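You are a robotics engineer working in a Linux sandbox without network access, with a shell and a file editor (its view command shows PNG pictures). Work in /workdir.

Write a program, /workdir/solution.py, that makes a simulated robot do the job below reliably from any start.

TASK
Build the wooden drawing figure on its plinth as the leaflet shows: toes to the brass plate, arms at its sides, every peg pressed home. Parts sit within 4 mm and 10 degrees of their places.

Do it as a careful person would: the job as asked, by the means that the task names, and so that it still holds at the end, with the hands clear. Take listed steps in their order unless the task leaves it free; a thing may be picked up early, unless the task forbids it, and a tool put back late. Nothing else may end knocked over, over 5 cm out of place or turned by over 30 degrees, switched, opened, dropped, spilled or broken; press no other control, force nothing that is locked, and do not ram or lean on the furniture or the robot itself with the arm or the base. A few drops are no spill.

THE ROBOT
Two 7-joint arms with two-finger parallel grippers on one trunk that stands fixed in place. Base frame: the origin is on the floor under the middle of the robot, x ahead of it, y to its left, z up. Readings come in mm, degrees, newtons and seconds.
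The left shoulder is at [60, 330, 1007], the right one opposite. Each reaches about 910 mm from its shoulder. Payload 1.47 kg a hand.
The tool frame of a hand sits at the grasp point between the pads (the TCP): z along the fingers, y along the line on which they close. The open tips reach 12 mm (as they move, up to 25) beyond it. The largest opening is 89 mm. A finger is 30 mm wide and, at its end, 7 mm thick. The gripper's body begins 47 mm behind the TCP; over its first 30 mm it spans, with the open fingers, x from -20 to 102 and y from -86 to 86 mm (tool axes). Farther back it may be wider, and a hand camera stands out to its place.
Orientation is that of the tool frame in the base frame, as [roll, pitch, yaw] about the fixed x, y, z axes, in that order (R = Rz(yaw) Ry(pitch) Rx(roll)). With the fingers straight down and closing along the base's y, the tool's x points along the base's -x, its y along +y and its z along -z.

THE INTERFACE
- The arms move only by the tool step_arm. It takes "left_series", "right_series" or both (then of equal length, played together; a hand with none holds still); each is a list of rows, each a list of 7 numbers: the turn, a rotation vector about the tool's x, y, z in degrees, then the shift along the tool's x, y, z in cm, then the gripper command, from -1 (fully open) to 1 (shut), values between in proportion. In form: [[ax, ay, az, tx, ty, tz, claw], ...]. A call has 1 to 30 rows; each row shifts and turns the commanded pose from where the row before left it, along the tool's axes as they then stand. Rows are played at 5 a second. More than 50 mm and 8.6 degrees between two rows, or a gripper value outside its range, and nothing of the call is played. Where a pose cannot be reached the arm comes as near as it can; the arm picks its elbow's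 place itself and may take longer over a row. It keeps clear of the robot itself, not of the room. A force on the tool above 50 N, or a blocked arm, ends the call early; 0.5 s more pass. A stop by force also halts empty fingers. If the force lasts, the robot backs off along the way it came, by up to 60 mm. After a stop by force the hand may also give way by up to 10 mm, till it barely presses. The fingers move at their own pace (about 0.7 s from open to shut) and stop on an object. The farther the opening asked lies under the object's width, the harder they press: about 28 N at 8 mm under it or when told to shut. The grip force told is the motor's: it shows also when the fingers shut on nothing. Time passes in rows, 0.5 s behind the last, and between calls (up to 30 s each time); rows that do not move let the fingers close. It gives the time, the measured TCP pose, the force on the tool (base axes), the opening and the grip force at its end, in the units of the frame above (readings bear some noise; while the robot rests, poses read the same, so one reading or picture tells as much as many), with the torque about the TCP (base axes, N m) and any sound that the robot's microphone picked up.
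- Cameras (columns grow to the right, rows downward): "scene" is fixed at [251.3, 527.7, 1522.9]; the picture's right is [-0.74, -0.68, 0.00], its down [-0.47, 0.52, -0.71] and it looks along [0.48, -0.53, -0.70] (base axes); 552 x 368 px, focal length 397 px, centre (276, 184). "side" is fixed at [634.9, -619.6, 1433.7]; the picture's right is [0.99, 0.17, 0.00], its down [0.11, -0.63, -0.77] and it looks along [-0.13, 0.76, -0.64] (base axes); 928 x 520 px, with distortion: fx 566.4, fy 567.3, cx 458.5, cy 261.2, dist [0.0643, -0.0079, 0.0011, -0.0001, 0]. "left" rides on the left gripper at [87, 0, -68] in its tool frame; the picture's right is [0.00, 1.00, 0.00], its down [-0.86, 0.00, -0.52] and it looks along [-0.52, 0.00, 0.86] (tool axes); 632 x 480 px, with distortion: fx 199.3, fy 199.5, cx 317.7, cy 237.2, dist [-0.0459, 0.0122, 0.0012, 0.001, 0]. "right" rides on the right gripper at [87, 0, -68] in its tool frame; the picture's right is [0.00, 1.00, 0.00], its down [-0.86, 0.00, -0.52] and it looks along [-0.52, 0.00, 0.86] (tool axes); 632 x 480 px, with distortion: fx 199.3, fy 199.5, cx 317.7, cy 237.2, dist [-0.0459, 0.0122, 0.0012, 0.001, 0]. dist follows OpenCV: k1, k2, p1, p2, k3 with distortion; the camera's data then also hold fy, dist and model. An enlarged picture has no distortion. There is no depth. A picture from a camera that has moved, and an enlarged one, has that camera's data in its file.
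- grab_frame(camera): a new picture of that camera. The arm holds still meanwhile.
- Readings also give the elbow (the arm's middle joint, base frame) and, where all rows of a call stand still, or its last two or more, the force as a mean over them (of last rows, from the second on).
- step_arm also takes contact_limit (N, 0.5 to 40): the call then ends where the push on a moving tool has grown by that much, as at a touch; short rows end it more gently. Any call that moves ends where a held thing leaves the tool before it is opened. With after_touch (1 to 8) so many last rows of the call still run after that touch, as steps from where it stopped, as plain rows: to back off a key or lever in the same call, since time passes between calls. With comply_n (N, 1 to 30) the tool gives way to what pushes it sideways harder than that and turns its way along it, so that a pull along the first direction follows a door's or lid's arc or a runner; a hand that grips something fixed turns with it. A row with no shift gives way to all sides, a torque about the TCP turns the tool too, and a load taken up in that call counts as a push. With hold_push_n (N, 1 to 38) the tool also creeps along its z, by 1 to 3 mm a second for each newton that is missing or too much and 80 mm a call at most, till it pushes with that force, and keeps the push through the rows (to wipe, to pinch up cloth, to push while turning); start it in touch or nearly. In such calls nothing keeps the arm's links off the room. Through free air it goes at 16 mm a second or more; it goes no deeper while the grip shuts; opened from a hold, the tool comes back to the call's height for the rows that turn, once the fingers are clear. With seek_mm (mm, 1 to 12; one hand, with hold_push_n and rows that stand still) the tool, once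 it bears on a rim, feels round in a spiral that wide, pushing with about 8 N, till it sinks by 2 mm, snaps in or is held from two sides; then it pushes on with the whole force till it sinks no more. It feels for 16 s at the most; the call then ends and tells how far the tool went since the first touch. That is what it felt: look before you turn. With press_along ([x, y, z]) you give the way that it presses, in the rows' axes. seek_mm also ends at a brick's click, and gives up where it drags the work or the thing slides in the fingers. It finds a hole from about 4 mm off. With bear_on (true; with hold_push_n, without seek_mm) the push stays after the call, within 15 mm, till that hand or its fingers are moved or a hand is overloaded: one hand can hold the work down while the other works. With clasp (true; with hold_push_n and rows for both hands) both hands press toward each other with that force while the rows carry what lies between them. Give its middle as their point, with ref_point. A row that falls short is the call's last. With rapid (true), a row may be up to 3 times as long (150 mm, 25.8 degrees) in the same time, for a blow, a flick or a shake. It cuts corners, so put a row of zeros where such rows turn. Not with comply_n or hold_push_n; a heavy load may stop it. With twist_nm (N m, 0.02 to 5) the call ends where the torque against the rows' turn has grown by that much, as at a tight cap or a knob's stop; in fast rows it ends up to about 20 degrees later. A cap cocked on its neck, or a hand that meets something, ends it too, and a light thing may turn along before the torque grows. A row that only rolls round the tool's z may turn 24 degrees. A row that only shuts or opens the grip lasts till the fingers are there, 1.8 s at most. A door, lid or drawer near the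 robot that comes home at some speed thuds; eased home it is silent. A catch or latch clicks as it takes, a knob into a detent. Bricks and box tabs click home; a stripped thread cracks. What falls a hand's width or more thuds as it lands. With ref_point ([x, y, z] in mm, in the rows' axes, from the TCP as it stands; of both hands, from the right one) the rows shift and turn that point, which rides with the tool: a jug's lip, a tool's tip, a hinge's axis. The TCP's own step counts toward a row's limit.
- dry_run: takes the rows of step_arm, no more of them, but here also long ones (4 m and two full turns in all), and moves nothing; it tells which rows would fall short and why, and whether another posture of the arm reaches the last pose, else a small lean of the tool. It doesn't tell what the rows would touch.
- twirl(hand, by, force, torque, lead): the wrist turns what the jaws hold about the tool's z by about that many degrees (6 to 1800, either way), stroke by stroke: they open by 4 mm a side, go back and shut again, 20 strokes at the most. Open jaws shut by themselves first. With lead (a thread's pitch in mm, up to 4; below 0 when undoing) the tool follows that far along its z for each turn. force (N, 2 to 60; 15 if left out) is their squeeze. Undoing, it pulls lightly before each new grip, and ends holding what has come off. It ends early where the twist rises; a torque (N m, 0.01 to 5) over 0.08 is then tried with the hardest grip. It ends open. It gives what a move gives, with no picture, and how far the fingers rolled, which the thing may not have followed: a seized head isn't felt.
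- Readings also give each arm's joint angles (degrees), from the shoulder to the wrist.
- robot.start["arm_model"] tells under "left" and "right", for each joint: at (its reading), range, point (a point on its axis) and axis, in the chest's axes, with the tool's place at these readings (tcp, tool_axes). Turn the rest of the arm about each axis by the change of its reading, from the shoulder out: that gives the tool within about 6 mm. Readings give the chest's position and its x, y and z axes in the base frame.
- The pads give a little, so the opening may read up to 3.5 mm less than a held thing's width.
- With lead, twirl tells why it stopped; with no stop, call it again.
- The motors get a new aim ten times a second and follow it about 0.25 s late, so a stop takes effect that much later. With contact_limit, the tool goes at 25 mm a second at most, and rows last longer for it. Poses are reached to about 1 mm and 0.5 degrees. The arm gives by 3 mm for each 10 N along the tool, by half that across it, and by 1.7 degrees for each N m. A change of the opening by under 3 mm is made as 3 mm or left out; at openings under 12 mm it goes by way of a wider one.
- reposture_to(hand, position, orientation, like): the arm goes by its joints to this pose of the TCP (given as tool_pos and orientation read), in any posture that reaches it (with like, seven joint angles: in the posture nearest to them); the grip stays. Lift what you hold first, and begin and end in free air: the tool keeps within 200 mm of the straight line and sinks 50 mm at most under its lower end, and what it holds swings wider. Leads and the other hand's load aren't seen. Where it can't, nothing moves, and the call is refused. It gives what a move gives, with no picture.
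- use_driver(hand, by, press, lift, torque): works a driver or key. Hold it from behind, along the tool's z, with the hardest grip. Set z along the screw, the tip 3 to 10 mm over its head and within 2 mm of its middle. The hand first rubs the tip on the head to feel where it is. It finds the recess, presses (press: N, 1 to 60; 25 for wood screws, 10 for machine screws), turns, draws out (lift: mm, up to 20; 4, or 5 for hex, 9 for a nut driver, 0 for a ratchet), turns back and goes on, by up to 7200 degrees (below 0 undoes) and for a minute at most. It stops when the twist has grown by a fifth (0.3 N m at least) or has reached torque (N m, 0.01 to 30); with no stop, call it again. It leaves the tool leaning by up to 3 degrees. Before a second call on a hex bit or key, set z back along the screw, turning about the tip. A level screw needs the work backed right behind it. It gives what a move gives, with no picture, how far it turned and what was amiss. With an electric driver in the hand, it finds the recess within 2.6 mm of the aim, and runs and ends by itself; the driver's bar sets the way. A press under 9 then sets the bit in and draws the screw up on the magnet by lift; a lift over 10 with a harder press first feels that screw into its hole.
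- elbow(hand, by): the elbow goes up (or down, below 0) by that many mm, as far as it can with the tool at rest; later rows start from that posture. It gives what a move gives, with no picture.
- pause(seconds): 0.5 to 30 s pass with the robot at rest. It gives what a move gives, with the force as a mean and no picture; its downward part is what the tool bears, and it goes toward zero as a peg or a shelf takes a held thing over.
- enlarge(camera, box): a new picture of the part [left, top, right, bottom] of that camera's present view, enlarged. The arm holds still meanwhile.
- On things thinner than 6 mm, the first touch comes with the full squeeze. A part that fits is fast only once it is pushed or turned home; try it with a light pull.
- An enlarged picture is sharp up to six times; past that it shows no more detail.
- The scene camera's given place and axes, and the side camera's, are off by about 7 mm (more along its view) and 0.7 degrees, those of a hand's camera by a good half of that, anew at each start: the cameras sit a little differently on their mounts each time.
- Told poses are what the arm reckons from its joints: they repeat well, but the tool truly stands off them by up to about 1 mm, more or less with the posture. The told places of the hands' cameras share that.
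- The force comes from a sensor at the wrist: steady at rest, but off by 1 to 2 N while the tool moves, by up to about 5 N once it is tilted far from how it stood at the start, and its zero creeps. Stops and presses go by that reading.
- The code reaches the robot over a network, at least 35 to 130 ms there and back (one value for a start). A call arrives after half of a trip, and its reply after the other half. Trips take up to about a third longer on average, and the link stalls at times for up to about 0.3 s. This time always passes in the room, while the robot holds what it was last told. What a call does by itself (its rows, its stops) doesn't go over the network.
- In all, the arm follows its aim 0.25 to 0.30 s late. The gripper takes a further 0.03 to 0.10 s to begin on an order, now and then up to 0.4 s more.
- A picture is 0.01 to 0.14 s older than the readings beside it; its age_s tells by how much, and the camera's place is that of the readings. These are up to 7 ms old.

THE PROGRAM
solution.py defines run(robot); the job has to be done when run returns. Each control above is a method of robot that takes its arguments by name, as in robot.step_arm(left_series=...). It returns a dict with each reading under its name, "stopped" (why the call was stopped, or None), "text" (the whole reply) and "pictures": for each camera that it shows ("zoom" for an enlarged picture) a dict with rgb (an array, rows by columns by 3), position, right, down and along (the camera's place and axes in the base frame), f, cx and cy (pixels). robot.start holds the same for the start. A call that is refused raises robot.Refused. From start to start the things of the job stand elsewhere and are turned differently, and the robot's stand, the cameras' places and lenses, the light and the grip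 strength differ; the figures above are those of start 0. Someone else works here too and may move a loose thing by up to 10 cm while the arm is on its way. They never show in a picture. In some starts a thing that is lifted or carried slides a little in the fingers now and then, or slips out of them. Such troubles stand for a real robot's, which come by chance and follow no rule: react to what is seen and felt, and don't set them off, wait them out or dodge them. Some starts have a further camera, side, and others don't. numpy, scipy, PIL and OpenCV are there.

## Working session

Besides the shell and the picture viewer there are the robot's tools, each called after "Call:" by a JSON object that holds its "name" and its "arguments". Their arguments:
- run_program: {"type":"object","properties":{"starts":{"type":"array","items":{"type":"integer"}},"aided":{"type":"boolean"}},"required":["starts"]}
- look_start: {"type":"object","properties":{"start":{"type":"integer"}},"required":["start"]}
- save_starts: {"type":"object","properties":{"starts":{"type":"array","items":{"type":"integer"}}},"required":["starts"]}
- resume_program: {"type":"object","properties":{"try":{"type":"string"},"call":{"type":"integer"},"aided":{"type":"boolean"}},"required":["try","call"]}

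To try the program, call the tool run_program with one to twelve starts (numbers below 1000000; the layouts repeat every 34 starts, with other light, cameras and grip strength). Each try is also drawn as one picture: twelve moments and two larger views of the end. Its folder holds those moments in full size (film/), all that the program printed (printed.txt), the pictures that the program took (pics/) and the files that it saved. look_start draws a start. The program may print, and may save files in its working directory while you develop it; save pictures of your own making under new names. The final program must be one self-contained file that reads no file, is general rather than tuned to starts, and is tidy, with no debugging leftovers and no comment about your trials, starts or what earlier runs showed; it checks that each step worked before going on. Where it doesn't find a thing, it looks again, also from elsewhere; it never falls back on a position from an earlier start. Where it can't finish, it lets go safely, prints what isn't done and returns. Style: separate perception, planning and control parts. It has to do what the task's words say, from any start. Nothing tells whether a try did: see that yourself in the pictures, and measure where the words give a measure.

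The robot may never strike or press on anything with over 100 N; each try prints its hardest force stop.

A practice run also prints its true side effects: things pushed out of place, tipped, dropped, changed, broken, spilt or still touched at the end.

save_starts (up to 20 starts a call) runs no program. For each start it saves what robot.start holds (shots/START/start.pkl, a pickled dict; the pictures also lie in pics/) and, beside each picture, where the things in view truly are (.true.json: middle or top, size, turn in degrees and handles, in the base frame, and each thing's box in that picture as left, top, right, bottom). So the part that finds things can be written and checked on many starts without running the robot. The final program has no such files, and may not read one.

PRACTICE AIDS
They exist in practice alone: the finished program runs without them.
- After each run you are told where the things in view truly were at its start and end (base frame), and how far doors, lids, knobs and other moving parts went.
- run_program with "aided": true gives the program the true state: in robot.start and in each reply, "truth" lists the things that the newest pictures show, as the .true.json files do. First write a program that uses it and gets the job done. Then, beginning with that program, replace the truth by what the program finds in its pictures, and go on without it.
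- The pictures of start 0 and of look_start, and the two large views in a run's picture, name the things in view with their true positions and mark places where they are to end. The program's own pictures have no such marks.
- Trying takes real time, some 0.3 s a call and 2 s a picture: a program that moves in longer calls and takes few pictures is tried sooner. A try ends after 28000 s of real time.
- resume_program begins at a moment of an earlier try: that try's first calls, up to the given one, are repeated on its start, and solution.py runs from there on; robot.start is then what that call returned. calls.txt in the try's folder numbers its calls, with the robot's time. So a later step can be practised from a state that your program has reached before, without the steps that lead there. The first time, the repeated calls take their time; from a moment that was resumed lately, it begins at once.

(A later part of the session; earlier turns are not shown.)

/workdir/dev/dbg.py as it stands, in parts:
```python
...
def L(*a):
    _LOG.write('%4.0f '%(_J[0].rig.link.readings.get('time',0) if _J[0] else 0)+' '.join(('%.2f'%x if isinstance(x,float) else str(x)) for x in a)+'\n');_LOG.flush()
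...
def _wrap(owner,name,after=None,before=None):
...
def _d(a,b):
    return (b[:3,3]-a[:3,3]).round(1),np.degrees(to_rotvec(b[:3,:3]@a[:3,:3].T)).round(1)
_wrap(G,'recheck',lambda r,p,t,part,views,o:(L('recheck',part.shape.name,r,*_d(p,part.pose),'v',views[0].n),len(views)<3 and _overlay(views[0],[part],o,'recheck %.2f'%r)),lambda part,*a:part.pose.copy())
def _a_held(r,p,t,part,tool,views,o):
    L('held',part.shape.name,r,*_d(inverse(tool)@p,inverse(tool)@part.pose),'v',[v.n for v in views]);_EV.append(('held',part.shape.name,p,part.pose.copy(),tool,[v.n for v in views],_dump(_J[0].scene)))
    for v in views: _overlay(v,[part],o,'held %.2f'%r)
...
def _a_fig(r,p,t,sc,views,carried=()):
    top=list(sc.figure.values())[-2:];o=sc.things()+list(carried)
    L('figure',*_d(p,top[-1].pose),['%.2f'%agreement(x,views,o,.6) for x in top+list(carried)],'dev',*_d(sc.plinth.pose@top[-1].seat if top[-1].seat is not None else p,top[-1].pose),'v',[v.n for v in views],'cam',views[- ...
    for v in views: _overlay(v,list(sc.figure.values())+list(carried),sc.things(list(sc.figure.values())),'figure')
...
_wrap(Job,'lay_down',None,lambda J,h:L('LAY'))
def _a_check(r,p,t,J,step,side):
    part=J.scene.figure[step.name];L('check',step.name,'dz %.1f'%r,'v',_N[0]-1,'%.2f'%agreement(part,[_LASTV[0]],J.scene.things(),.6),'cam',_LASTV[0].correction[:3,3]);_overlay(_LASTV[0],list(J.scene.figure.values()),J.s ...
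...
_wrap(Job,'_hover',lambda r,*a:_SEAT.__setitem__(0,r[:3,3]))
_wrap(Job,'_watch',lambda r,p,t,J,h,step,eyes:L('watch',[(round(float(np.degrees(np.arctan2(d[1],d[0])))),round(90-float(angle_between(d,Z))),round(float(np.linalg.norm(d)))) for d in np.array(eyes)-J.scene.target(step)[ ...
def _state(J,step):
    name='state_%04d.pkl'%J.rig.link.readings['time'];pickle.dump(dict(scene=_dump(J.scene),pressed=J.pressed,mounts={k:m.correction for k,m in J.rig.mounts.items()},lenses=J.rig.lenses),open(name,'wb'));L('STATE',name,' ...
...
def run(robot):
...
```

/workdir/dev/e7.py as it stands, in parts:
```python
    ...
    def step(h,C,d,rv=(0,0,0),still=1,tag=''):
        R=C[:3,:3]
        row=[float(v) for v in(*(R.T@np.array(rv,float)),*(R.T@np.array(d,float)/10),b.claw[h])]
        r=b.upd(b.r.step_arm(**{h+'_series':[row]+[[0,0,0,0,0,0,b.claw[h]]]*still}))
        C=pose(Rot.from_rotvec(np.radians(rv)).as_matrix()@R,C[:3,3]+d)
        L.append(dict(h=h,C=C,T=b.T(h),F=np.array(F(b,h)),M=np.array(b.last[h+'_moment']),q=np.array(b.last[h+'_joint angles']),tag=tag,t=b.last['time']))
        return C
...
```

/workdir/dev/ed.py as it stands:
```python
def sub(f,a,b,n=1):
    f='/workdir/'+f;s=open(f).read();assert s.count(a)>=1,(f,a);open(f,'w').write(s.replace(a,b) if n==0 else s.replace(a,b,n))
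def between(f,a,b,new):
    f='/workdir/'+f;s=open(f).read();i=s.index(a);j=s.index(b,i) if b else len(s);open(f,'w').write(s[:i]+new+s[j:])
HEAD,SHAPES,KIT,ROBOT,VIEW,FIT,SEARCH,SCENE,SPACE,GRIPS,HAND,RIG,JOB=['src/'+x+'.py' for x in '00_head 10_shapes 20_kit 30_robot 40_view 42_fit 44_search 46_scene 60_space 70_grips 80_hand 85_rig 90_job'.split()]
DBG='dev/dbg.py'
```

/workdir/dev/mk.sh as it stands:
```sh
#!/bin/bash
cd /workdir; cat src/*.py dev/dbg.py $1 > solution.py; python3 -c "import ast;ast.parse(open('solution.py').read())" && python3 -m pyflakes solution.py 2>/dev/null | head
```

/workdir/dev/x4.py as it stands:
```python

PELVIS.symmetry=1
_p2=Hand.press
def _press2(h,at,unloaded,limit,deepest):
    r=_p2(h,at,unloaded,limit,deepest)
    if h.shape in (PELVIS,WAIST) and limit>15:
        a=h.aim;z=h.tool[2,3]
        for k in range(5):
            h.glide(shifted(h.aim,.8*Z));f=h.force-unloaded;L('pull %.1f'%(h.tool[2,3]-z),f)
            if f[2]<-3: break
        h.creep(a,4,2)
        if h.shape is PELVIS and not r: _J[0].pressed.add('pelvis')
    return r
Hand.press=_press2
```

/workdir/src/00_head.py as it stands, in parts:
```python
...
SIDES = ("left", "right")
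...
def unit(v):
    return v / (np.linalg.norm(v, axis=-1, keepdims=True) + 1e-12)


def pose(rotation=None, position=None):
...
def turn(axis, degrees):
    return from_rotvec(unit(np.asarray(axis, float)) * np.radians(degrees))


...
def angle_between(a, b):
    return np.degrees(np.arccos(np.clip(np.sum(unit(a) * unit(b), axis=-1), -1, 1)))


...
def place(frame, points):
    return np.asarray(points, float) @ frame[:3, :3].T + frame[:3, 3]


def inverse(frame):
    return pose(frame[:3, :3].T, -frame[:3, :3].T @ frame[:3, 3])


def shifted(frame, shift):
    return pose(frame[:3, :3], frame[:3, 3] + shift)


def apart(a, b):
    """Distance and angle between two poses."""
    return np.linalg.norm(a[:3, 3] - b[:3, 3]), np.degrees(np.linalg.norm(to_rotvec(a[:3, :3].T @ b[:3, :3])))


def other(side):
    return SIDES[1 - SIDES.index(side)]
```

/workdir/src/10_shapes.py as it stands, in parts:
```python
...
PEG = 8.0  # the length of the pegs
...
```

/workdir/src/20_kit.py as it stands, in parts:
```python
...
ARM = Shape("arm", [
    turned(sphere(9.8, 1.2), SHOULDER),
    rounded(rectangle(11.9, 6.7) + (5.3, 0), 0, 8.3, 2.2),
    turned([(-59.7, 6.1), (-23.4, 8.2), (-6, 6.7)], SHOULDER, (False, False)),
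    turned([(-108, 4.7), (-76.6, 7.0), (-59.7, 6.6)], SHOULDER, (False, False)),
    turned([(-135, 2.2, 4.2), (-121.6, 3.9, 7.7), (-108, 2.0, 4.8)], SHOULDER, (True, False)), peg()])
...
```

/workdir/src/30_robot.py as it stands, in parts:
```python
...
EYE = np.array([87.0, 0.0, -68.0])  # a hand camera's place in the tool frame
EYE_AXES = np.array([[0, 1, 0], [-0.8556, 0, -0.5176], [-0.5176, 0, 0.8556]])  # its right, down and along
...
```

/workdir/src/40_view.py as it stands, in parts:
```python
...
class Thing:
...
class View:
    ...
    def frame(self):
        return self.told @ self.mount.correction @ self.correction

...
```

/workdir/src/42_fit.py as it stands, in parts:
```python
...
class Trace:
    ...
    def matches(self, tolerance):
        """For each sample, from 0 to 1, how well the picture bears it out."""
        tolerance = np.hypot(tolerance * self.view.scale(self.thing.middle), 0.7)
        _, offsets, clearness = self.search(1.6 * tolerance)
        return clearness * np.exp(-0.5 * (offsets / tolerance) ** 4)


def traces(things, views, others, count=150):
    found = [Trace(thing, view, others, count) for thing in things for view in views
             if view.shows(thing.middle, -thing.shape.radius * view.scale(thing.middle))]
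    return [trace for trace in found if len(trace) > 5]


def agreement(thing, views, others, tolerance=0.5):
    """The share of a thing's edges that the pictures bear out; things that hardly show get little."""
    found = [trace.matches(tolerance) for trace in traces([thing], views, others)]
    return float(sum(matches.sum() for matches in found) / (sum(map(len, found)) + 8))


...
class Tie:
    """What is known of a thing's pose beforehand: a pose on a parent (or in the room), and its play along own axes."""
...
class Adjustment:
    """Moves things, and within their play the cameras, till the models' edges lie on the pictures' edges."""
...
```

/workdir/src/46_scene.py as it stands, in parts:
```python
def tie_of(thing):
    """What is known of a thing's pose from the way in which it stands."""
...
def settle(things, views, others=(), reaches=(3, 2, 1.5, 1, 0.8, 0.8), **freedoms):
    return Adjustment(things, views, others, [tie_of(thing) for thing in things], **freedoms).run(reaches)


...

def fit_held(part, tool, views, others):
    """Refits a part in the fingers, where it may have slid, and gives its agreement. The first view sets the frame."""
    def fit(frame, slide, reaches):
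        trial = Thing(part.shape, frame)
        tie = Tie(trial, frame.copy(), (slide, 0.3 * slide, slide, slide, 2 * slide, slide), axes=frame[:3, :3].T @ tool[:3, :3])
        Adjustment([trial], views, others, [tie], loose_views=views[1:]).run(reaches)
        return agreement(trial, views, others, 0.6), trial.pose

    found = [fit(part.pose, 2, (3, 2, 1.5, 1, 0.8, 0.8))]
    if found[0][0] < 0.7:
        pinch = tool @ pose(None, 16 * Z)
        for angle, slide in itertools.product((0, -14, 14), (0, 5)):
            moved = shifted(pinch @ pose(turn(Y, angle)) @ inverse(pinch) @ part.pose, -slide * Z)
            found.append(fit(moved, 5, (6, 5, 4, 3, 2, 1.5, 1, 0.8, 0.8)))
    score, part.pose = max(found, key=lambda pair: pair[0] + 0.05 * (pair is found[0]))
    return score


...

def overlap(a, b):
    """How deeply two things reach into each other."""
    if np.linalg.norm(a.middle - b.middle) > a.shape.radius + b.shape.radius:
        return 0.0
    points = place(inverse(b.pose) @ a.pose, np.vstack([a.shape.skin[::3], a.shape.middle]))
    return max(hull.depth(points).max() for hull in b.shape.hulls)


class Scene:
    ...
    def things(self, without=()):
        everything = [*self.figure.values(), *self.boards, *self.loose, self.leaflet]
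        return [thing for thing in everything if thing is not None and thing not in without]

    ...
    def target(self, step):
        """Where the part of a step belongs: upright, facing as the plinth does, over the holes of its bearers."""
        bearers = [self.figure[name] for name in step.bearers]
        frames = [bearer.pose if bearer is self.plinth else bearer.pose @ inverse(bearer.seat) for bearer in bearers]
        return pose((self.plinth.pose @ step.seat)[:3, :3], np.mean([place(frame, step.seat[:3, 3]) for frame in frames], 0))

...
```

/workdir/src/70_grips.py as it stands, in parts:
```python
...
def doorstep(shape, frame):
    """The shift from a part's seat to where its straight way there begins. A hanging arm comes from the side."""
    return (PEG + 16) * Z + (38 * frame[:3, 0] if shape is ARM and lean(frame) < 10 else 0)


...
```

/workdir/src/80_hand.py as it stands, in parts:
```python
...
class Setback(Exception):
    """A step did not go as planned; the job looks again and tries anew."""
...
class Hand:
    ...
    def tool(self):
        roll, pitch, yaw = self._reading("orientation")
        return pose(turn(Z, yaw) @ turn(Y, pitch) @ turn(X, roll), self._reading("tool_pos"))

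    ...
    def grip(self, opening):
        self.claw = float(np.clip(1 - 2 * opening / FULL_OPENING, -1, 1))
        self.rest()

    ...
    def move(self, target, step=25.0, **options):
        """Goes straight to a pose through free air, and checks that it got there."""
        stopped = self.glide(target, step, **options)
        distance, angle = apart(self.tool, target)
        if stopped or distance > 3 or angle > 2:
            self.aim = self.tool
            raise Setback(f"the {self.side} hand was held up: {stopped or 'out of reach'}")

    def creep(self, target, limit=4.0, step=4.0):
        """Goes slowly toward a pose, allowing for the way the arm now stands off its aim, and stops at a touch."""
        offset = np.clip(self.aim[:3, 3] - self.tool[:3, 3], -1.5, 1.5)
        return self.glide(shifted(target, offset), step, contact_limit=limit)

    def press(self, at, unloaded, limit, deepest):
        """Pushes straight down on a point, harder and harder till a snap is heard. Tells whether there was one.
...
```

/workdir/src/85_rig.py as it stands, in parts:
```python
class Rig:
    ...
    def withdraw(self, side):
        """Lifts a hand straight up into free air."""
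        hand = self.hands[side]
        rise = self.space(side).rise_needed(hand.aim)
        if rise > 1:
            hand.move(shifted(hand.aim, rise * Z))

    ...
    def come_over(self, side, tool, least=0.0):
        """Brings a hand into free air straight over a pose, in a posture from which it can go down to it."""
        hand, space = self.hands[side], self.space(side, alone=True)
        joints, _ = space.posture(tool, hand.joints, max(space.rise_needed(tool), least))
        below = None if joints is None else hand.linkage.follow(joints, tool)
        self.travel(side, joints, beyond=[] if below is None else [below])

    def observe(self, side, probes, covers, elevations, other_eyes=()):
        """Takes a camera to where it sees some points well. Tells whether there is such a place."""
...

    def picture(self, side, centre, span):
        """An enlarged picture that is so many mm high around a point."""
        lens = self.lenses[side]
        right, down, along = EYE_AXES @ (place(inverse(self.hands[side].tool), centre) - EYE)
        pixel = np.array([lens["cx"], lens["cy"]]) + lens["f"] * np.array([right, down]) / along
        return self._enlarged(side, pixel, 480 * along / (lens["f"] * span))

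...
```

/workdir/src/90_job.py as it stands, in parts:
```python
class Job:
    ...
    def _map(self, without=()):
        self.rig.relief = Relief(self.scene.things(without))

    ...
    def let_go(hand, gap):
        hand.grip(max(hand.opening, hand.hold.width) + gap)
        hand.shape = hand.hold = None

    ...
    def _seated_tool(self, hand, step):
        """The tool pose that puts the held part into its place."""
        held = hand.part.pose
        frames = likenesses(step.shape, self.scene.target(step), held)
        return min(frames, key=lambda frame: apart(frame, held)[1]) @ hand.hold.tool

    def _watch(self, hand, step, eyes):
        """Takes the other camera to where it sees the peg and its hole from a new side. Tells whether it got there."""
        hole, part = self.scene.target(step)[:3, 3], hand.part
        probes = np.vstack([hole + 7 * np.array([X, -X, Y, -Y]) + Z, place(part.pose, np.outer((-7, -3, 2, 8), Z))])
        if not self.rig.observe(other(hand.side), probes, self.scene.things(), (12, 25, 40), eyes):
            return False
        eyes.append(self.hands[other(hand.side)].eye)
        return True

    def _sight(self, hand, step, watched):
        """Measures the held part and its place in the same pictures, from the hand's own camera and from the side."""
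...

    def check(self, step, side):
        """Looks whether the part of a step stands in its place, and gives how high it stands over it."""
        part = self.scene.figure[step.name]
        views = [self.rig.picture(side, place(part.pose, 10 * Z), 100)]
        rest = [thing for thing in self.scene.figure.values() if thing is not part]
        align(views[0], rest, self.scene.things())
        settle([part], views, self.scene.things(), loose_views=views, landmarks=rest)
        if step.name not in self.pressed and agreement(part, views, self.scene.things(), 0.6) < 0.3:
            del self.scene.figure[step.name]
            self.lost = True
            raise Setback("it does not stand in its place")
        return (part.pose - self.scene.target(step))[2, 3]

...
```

View /tmp/o.png

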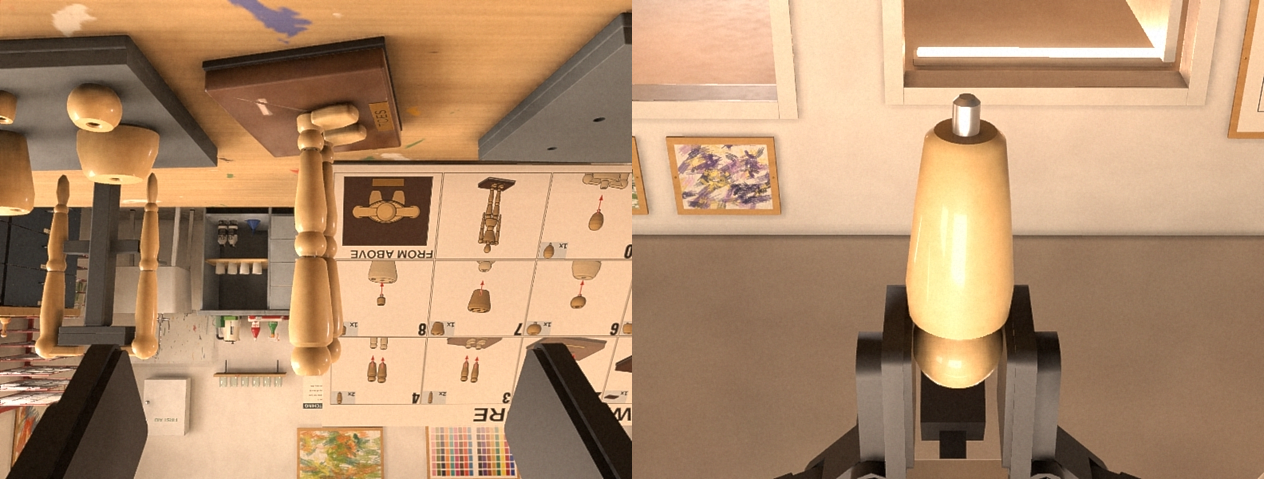

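```bash
cd /workdir; python3 - <<'EOF'
exec(open('/workdir/dev/ed.py').read())
between(SCENE,'def fit_held(','def overlap(','''def fit_held(part, tool, views, others, landmarks=()):
    """Refits a part in the fingers, where it may have slid, and gives its agreement in the view that shows it worst.

    The first view sets the frame. One view alone hardly tells how far off the part is, so that stays as expected."""
    sight, corrections = unit(part.middle - place(tool, EYE)), [view.correction for view in views]
    axes = np.stack([np.cross(tool[:3, 1], sight), tool[:3, 1], sight], 1)

    def fit(frame, slide, reaches):
        for view, correction in zip(views, corrections):
            view.correction = correction
        trial = Thing(part.shape, frame)
        play = slide * np.array([1, 0.3, 1 if len(views) > 1 else 0.15, 1, 2, 1])
        tie = Tie(trial, frame.copy(), play, axes=frame[:3, :3].T @ axes)
        Adjustment([trial], views, others, [tie], views[1:], landmarks).run(reaches, 100)
        score = np.mean([agreement(trial, [view], others, 0.8) for view in views])
        return score, trial.pose, [view.correction for view in views]

    found = [fit(part.pose, 2, (4, 3, 2, 1.5, 1, 0.8))]
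    if found[0][0] < 0.65:
        pinch = tool @ pose(None, 16 * Z)
        shifts = [0 * Z, -6 * Z] + [6 * Z, 6 * sight, -6 * sight] * (len(views) > 1)
        for angle, shift in [(angle, 0 * Z) for angle in (-14, 14, -28, 28)] + [(0, shift) for shift in shifts]:
            moved = shifted(pinch @ pose(turn(Y, angle)) @ inverse(pinch) @ part.pose, shift)
            found.append(fit(moved, 5, (6, 5, 4, 3, 2, 1.5, 1, 0.8, 0.8)))
    _, part.pose, corrections = max(found, key=lambda trial: trial[0] + 0.07 * (trial is found[0]))
    for view, correction in zip(views, corrections):
        view.correction = correction
    return min((trace.matches(0.8).mean() for trace in traces([part], views, others) if len(trace) > 20), default=0.0)


def fit_figure(scene, views, carried=()):
    """Refits the figure, and parts that are carried over it, to close views. The first view sets the frame."""
    plinth, parts = scene.plinth, list(scene.figure.values())[1:]
    ties = [Tie(plinth, plinth.pose.copy(), (1.5, 1.5, 0.4, 0.05, 0.05, 1))] + [tie_of(part) for part in parts]
    ties += [Tie(part, part.pose.copy(), (1, 1, 1, 1.5, 1.5, 1.5)) for part in carried]
    Adjustment([plinth, *parts, *carried], views, scene.things(), ties, views[1:]).run((4, 3, 2.5, 2, 1.5, 1.2, 1, 0.8, 0.8))


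def align(view, landmarks, others):
    """Fits a view to things whose places are known."""
    Adjustment([], [view], others, loose_views=[view], landmarks=landmarks).run((5, 4, 3, 2.5, 2, 1.5))


''')
between(JOB,'    def _watch(','    def check(','''    def _sight(self, hand, step, sides):
        """Measures the held part and its place in the same pictures. Tells whether the part showed well.

        Beside the hand's own camera, the other one looks from where it is watching and from so many new sides."""
        rig, scene, part, watcher = self.rig, self.scene, hand.part, other(hand.side)
        hole, figure = scene.target(step)[:3, 3], list(scene.figure.values())
        probes = np.vstack([hole + 7 * np.array([X, -X, Y, -Y]) + Z, place(part.pose, np.outer((-7, -3, 2, 8), Z))])
        centre, span = (hole + part.pose[:3, 3]) / 2 + 5 * Z, 80 + 25 * (step.shape.radius > 25)
        views = [rig.picture(side, centre, span) for side in (hand.side, watcher) if rig.sees(side, centre)]
        for _ in range(sides):
            if rig.observe(watcher, probes, scene.things(), (12, 25, 40), [view.eye for view in views]):
                views.append(rig.picture(watcher, centre, span))
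        for view in views[1:]:
            align(view, figure, scene.things() + [part])
        score = fit_held(part, hand.tool, views, scene.things(), figure[-2:])
        fit_figure(scene, views, [part])
        if min(agreement(scene.figure[name], views, scene.things() + [part], 0.6) for name in step.bearers) < 0.3:
            self.lost = True
            raise Setback("the figure is not where it was seen")
        if score > self.SEEN:
            hand.hold.tool = inverse(part.pose) @ hand.tool
        return score > self.SEEN

    def _hover(self, hand, step, sides):
        """Lines the held part up over its hole. Gives the tool pose at which the part is home."""
        for _ in range(4):
            seen, sides = self._sight(hand, step, sides), 1
            seated = self._seated_tool(hand, step)
            if seen and np.linalg.norm((seated - hand.tool)[:2, 3]) < 4 and apart(seated, hand.tool)[1] < 4:
                return seated
            if hand.creep(shifted(seated, (PEG + 12) * Z), 6):
                raise Setback("it met something over its place")
        raise Setback("it can't be lined up with its hole")

    def _enter(self, hand, step, seated):
        """Lowers the peg into its hole, feeling for the way, and presses on it. Tells whether it went in."""
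        link, peg = self.rig.link, self.scene.target(step)[:3, 3]
        if hand.creep(shifted(seated, (PEG + 3.5) * Z), 6):
            return False
        hand.rest(2)
        unloaded, snaps = hand.force, link.snaps
        if hand.creep(shifted(seated, 1.8 * Z), 4, 2):
            hand.press(peg, unloaded, 10, seated[2, 3] + 4)
        if hand.opening < 3:
            raise Setback("it slipped out of the fingers")
        if hand.tool[2, 3] > seated[2, 3] + 5:
            return False
        if step.shape is not ARM or np.linalg.norm((place(hand.tool, 18 * Z) - peg)[:2]) < 14:
            hand.press(peg, unloaded, 22, seated[2, 3] - 2)
        if link.snaps > snaps:
            self.pressed.add(step.name)
            return True
        hand.hold.tool = inverse(shifted(hand.part.pose, max(peg[2] - hand.part.pose[2, 3], 0) * Z)) @ hand.tool
        return not self._sight(hand, step, 0) or (hand.part.pose - self.scene.target(step))[2, 3] < 4.5

    def insert(self, hand, stance, step):
        """Sets the held part's peg into its hole, presses on it and lets go."""
        rig, scene = self.rig, self.scene
        hover = shifted(stance.tool, doorstep(step.shape, stance.frame))
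        rig.come_over(hand.side, hover)
        if hand.creep(hover, 6, 5):
            self.lost = True
            raise Setback("it met something over the figure")
        for attempt, offset in enumerate(self.SEARCH):
            if attempt < 2 or attempt % 3 == 2:
                seated = self._hover(hand, step, 1 if rig.sees(other(hand.side), scene.target(step)[:3, 3]) else 2)
            if self._enter(hand, step, shifted(seated, offset)):
                break
            hand.move(shifted(hand.aim, 12 * Z))
        else:
            raise Setback("its peg did not find the hole")
        scene.figure[step.name] = Thing(step.shape, scene.target(step), scene.plinth, step.seat)
        self.let_go(hand, stance.opening - stance.grip.width)
        self._map()
        rig.withdraw(hand.side)
        self.check(step)

''')
between(JOB,'    def check(','        if step.name not in self.pressed and agreement','''    def check(self, step):
        """Looks whether the part of a step stands in its place, and gives how high it stands over it."""
        rig, part = self.rig, self.scene.figure[step.name]
        joint = place(part.pose, 10 * Z)
        views = [rig.picture(side, joint, 100) for side in SIDES if rig.sees(side, joint)]
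        rest = [thing for thing in self.scene.figure.values() if thing is not part]
        for view in views:
            align(view, rest, self.scene.things())
        settle([part], views, self.scene.things(), loose_views=views, landmarks=rest)
''')
sub(RIG,'''    def picture(self, side, centre, span):''','''    def sees(self, side, point):
        """Whether a point is near a camera and well within its picture."""
        right, down, along = EYE_AXES @ (place(inverse(self.hands[side].tool), point) - EYE)
        return along < 400 and abs(right) < 0.8 * along and abs(down) < 0.9 * along

    def picture(self, side, centre, span):''')
sub(JOB,"views = [rig.picture(side, centre, span) for side in (hand.side, watcher) if rig.sees(side, centre)]","views = [rig.picture(side, centre, span) for side in (hand.side, watcher) if side == hand.side or rig.sees(side, centre)]")
between(DBG,"_wrap(Job,'_watch'","def _state","")
sub(DBG,"def _a_held(r,p,t,part,tool,views,o):","def _a_held(r,p,t,part,tool,views,o,lm=()):")
sub(DBG,"'v',[v.n for v in views]);_EV","'v',[v.n for v in views],'cpu %.0f'%t);_EV")
sub(DBG,"'cam',views[-1].correction[:3,3])","'eyes',[(round(float(np.degrees(np.arctan2(d[1],d[0])))),round(90-float(angle_between(d,Z)))) for d in [v.eye-place(top[-1].pose,top[-1].shape.height*Z) for v in views]])")
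sub(DBG,"def _a_check(r,p,t,J,step,side):","def _a_check(r,p,t,J,step):")
sub(DBG,"""    L('figure',*_d(p,top[-1].pose),['%.2f'%agreement(x,views,o,.6) for x in top+list(carried)],'dev',*_d(sc.plinth.pose@top[-1].seat if top[-1].seat is not None else p,top[-1].pose),""","""    L('figure',_d(p,top[-1].pose)[0],*['%.2f'%agreement(x,views,o,.6) for x in top+list(carried)],'dev',_d(sc.plinth.pose@top[-1].seat if top[-1].seat is not None else p,top[-1].pose)[0],""")
EOF
grep -n "^[0-9]* 276\.[0-9] s" runs/026_start14/calls.txt
sed -i 's/^PELVIS.symmetry=1/PELVIS.symmetry=THIGH.symmetry=1;RESUME="026_start14\/state_0276.pkl"/; s/(PELVIS,WAIST)/(PELVIS,)/' dev/x4.py; dev/mk.sh dev/x4.py
```

```text
185:185 276.1 s step_arm
186:186 276.1 s enlarge
```

Call:
{"name": "resume_program", "arguments": {"try": "026_start14", "call": 186, "aided": true}}

```text
start 14: the program ran to its end; ended at 868 s after 420 calls; force stops 0; side effects: none; picture: runs/027_start14/film.png
truly, at the start (base frame, mm): figure plinth middle [609.0, -38.0, 749.0], turned -165.0 degrees; wooden pelvis middle [625.0, -173.0, 770.0], turned -86.0 degrees; wooden arm middle [691.0, -178.0, 840.0], turned 94.0 degrees; wooden arm middle [696.0, -237.0, 840.0], turned -86.0 degrees; wooden foot middle [551.0, 227.0, 764.0], turned -94.0 degrees; wooden shin middle [610.0, 223.0, 785.0], turned -94.0 degrees; wooden thigh middle [665.0, 220.0, 786.0], turned -94.0 degrees; wooden foot middle [546.0, 147.0, 764.0], turned -94.0 degrees; wooden shin middle [660.0, 140.0, 785.0], turned -94.0 degrees; wooden thigh middle [605.0, 143.0, 786.0], turned -94.0 degrees; waist ball middle [566.0, -162.0, 763.0], turned -86.0 degrees; wooden chest piece middle [631.0, -257.0, 784.0],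 turned -86.0 degrees; wooden neck middle [570.0, -217.0, 760.0], turned -86.0 degrees; wooden head middle [574.0, -272.0, 771.0], turned -86.0 degrees; leg board middle [607.0, 183.0, 748.0], turned -94.0 degrees; figure leaflet middle [832.0, 180.0, 873.0], turned -90.0 degrees
truly, at the end (base frame, mm): figure plinth middle [609.0, -38.0, 749.0], turned -165.0 degrees; wooden pelvis middle [609.0, -38.0, 923.0], turned -165.0 degrees; wooden arm middle [638.0, -31.0, 956.0], turned 14.0 degrees; wooden arm middle [580.0, -45.0, 956.0], turned -166.0 degrees; wooden foot middle [622.0, -24.0, 765.0], turned -165.0 degrees; wooden shin middle [625.0, -34.0, 808.0], turned -120.0 degrees; wooden thigh middle [594.0, -42.0, 873.0], turned -165.0 degrees; wooden foot middle [591.0, -32.0, 765.0], turned -165.0 degrees; wooden shin middle [594.0, -42.0, 808.0], turned -46.0 degrees; wooden thigh middle [625.0, -34.0, 873.0], turned -165.0 degrees; waist ball middle [609.0, -38.0, 950.0], turned -60.0 degrees; wooden chest piece middle [609.0, -38.0, 991.0], turned -166.0 degrees; wooden neck middle [609.0, -38.0, 1022.0], turned -91.0 degrees; wooden head middle [609.0, -38.0, 1048.0], turned -48.0 degrees
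The figure is built.
```

```bash
cd /workdir; cut -c1-190 runs/027_start14/log.txt | grep -v "placing\|creep.*\] $\|recheck\|shut\|snap $\|pressed home\|STATE"
```

```text
 280 PLAN thigh lean 0 [605. 144. 786.] left direct cost 1.79 w 26.20 open 42.20 tilt 15 cpu 1
 300 held thigh 0.86 [ 0.7 -0.5  0.2] [0.6 0.5 0.1] v [1] cpu 0
 312    posture off [-20.    0.   20.2  -0.2   1.5   0.2  -1.5]
 316 held thigh 0.79 [-1.  -0.  -0.3] [ 0.2 -0.2 -0. ] v [2, 3, 4] cpu 0
 316 figure [ 0.8 -0.1  0.1] 0.77 0.81 0.78 dev [-0.2  0.2  0.8] v [2, 3, 4] eyes [(15, 61), (-79, 2), (174, 33)]
 328 press True 3.2:1 3.1:5 3.1:9 3.0:13 1.9:16* 2.0:0 lat 0.7 off [ 0.  -0.3]
 330 check right thigh dz 0.3 v 6 0.81 cam [-1.4  0.1  0.1]
 330 PLAN thigh lean 0 [665. 221. 786.] left direct cost 1.81 w 26.20 open 42.20 tilt 15 cpu 1
 349 held thigh 0.84 [0.2 1.  0. ] [-0.8  0.2  0.3] v [8] cpu 0
 382 held thigh 0.78 [-1.  -0.3  0.5] [ 0.  -0.1  0.5] v [9, 10, 11] cpu 0
 382 figure [-1.  -0.4  0.2] 0.84 0.82 0.82 dev [ 0.1 -0.1  1.3] v [9, 10, 11] eyes [(-166, 22), (129, -7), (-108, 12)]
 397 press True 3.7:2 3.7:6 3.6:8 3.5:12 3.4:15 2.2:17* 2.2:-4 lat 0.7 off [-0.1 -0. ]
 400 check left thigh dz 0.3 v 13 0.79 cam [ 1.1  0.8 -1.2]
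 400 PLAN pelvis lean 0 [ 626. -173.  770.] right direct cost 8.15 w 55.40 open 62.40 tilt 15 cpu 1
 424 held pelvis 0.88 [0.2 0.8 0.1] [ 0.5  0.3 -0. ] v [15] cpu 0
 445 held pelvis 0.38 [ 3.4 -1.1  1. ] [-0.1 -0.   0.4] v [16, 17, 18] cpu 2
 445 figure [ 2.  -1.   1.7] 0.74 0.76 0.86 dev [-0.   0.4  1.3] v [16, 17, 18] eyes [(99, 41), (159, 16), (59, 14)]
 459 held pelvis 0.86 [1.  0.5 0. ] [-0.3 -0.3 -0.2] v [19, 20, 21] cpu 0
 459 figure [ 0.3  0.5 -0.2] 0.76 0.77 0.85 dev [-0.2 -0.   0.6] v [19, 20, 21] eyes [(98, 41), (59, 14), (159, 16)]
 471 press False 1.9:2 1.8:8 1.8:12 1.8:17 1.4:21 -4.9:18 -4.8:1 lat 1.9 off [ 0.2 -0.6]
 472 pull 0.0 [ 0.3 -0.1  0.5]
 473 pull 1.3 [ 0.2 -0.2 -0.2]
 474 pull 2.2 [ 0.1 -0.1 -0.4]
 475 pull 3.4 [ 0.  -0.1 -0.2]
 476 pull 4.1 [ 0.1  0.  -0.2]
 478 held pelvis 0.87 [-0.  -0.2 -0.3] [-0.7 -0.3  0.3] v [22, 23] cpu 0
 478 figure [-0.3 -0.1 -0. ] 0.62 0.68 0.82 dev [-0.3 -0.1  0.4] v [22, 23] eyes [(98, 32), (159, 16)]
 481 check pelvis dz 0.1 v 25 0.77 cam [-0.1 -0.2 -0.4]
 481 PLAN waist ball lean 0 [ 566. -162.  763.] right direct cost 2.16 w 28.10 open 44.10 tilt 0 cpu 1
 498 held waist ball 0.98 [0.4 0.2 0.2] [ 3.7  0.1 -0.1] v [27] cpu 0
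 517 held waist ball 0.91 [ 0.6 -0.2 -1.5] [ 1.3 -0.2 -0.2] v [28, 29, 30] cpu 0
 517 figure [ 0.7  0.1 -0.7] 0.70 0.83 0.90 dev [-0.2  0.3 -0. ] v [28, 29, 30] eyes [(141, 54), (162, 6), (102, 17)]
 530 press True 3.3:2 3.2:5 3.1:9 2.9:12 2.8:15 1.9:18* 2.0:1 lat 0.6 off [ 0.4 -0.7]
 532 check waist ball dz 0.3 v 32 0.73 cam [-0.3 -0.4 -0.4]
 532 PLAN chest lean 0 [ 632. -258.  785.] right direct cost 1.45 w 33.50 open 49.50 tilt 15 cpu 0
 554 held chest 0.90 [-0.1 -0.1 -0.4] [1.1 0.2 0.4] v [34] cpu 0
 567 held chest 0.61 [ 2.9 -0.4 -0.4] [ 0.4  1.4 -1.9] v [35, 36, 37] cpu 0
 567 figure [-2.2  0.  -0.4] 0.77 0.77 0.82 dev [-1.  -0.2  0.2] v [35, 36, 37] eyes [(20, 69), (102, 10), (-161, 28)]
 581 press True 3.8:2 3.6:5 3.6:8 3.3:11 3.2:14 3.1:17 2.2:20* 2.5:0 lat 0.4 off [ 0.3 -0.6]
 583 check chest dz 0.4 v 39 0.84 cam [ 0.3 -0.1 -0.3]
 583 PLAN neck lean 1 [ 570. -217.  761.] right direct cost 3.87 w 14.80 open 30.80 tilt 1 cpu 1
 602 held neck 0.87 [-0.2 -0.5 -0.3] [-3.8  1.7  0.2] v [41] cpu 0
 616 held neck 0.75 [ 2.4  0.7 -2.1] [-3.8  0.4 -1. ] v [42, 43, 44] cpu 2
 616 figure [0.3 1.7 0.2] 0.47 0.78 0.84 dev [0.1 0.7 0.5] v [42, 43, 44] eyes [(-48, 52), (-161, 10), (122, 42)]
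 630 press True 3.5:1 3.4:2 3.3:6 3.1:10 2.9:13 1.8:16* 1.9:1 lat 0.5 off [0.2 0.1]
 633 check neck dz 0.1 v 46 0.81 cam [-0.9  0.  -0.3]
 633 PLAN arm lean 0 [ 692. -179.  842.] right direct cost 2.83 w 19.60 open 35.60 tilt 30 cpu 1
 652 held arm 0.75 [-0.1  0.5 -0. ] [-1.1  0.4  1.3] v [48] cpu 0
 668 held arm 0.51 [ 0.3 -1.  -0.3] [ 1.8  0.6 -1.5] v [49, 50, 51] cpu 2
 668 figure [-0.4 -1.8 -0.7] 0.75 0.73 0.64 dev [-0.2 -0.2 -0. ] v [49, 50, 51] eyes [(18, 47), (121, 38), (-113, 12)]
 681 held arm 0.60 [ 0.5 -0.3  0.5] [-0.2 -0.1  0.8] v [52, 53, 54] cpu 2
 681 figure [ 0.1 -0.4 -0.2] 0.81 0.77 0.63 dev [-0.7 -0.2  0. ] v [52, 53, 54] eyes [(17, 57), (-113, 12), (136, 23)]
 688 held arm 0.73 [ 0.3 -0.3 -0.2] [ 0.  -0.1 -0.4] v [55, 56] cpu 0
 688 figure [-0.5  0.  -0.1] 0.81 0.82 0.66 dev [-0.9  0.   0. ] v [55, 56] eyes [(17, 52), (136, 23)]
 692 check right arm dz 0.8 v 58 0.53 cam [ 0.1  0.1 -0.4]
 698 figure [ 0.9  2.8 -0.3] 0.81 0.75 dev [-0.7  1.4  0.5] v [59] eyes [(-71, 52)]
 710 press True 4.4:2 4.2:6 4.0:10 3.8:14 3.2:17 2.4:20* 3.1:2 lat 1.5 off [ 0.3 -0.3]
 712 PLAN arm lean 1 [ 697. -237.  841.] right direct cost 2.14 w 19.60 open 35.60 tilt 45 cpu 1
 734 held arm 0.79 [-0.4  1.1 -0.3] [ 0.4  3.1 -0.9] v [61] cpu 0
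 760 held arm 0.75 [ 0.4 -1.3  0.1] [ 0.6 -2.7  0.9] v [62, 63, 64] cpu 0
 760 figure [-0.  -1.5 -0.5] 0.89 0.63 0.77 dev [-0.2  0.5  0.2] v [62, 63, 64] eyes [(-169, 59), (80, 15), (136, 21)]
 772 held arm 0.76 [ 0.1  0.  -0.3] [-0.4 -0.2  0.2] v [65, 66, 67] cpu 0
 772 figure [-0.1 -0.5 -0.3] 0.87 0.71 0.75 dev [0.3 0.5 0.1] v [65, 66, 67] eyes [(-172, 68), (136, 21), (73, 14)]
 777 held arm 0.73 [-0.1 -0.2 -0.3] [0.2 0.8 0.8] v [68, 69] cpu 0
 777 figure [ 0.1 -0.1 -0.3] 0.87 0.65 0.73 dev [ 0.3  0.1 -0. ] v [68, 69] eyes [(-172, 65), (73, 14)]
 780 check left arm dz 1.2 v 71 0.63 cam [ 0.2 -0.2 -0.5]
 787 figure [ 0.  -2.2 -0.3] 0.60 0.68 dev [-1.7 -0.7  0.5] v [72] eyes [(76, 53)]
 798 press True 5.1:5 5.0:9 4.7:13 4.6:16 3.8:19* 4.2:1 lat 1.2 off [-0.9 -0.2]
 800 PLAN head lean 1 [ 575. -272.  773.] right direct cost 1.27 w 28.00 open 44.00 tilt 15 cpu 1
 817 held head 0.98 [ 0.4 -0.5  0.5] [-0.2  1.7 -0.1] v [74] cpu 0
 834 held head 0.75 [-0.9 -0.2 -0.5] [ 2.8 -0.8  1.3] v [75, 76, 77] cpu 0
 834 figure [-0.5  1.3  0.1] 0.62 0.67 0.79 dev [-1.7  0.3  0.3] v [75, 76, 77] eyes [(27, 60), (62, 12), (180, 32)]
 840 held head 0.88 [-0.3 -0.5  0.6] [ 0.7 -0.8 -0.2] v [78, 79, 80] cpu 0
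 840 figure [ 0.6  0.3 -0.3] 0.61 0.64 0.85 dev [-1.3  0.7 -0.1] v [78, 79, 80] eyes [(35, 61), (180, 32), (-116, 30)]
 847 creep right [-0.1  0.9  5.2] F [-0.2  0.   1.3] STOP
 851 press False 2.4:5 1.8:8 0.0:11 0.1:2 lat 0.3 off [0.5 0.4]
 856 press True 6.4:8 6.0:12 1.6:12* 1.8:2 lat 0.9 off [0.6 0.3]
 858 check head dz 0.2 v 82 0.74 cam [-0.6  0.  -0. ]
 868 >> The figure is built.
 868 real 607 cpu 67
```

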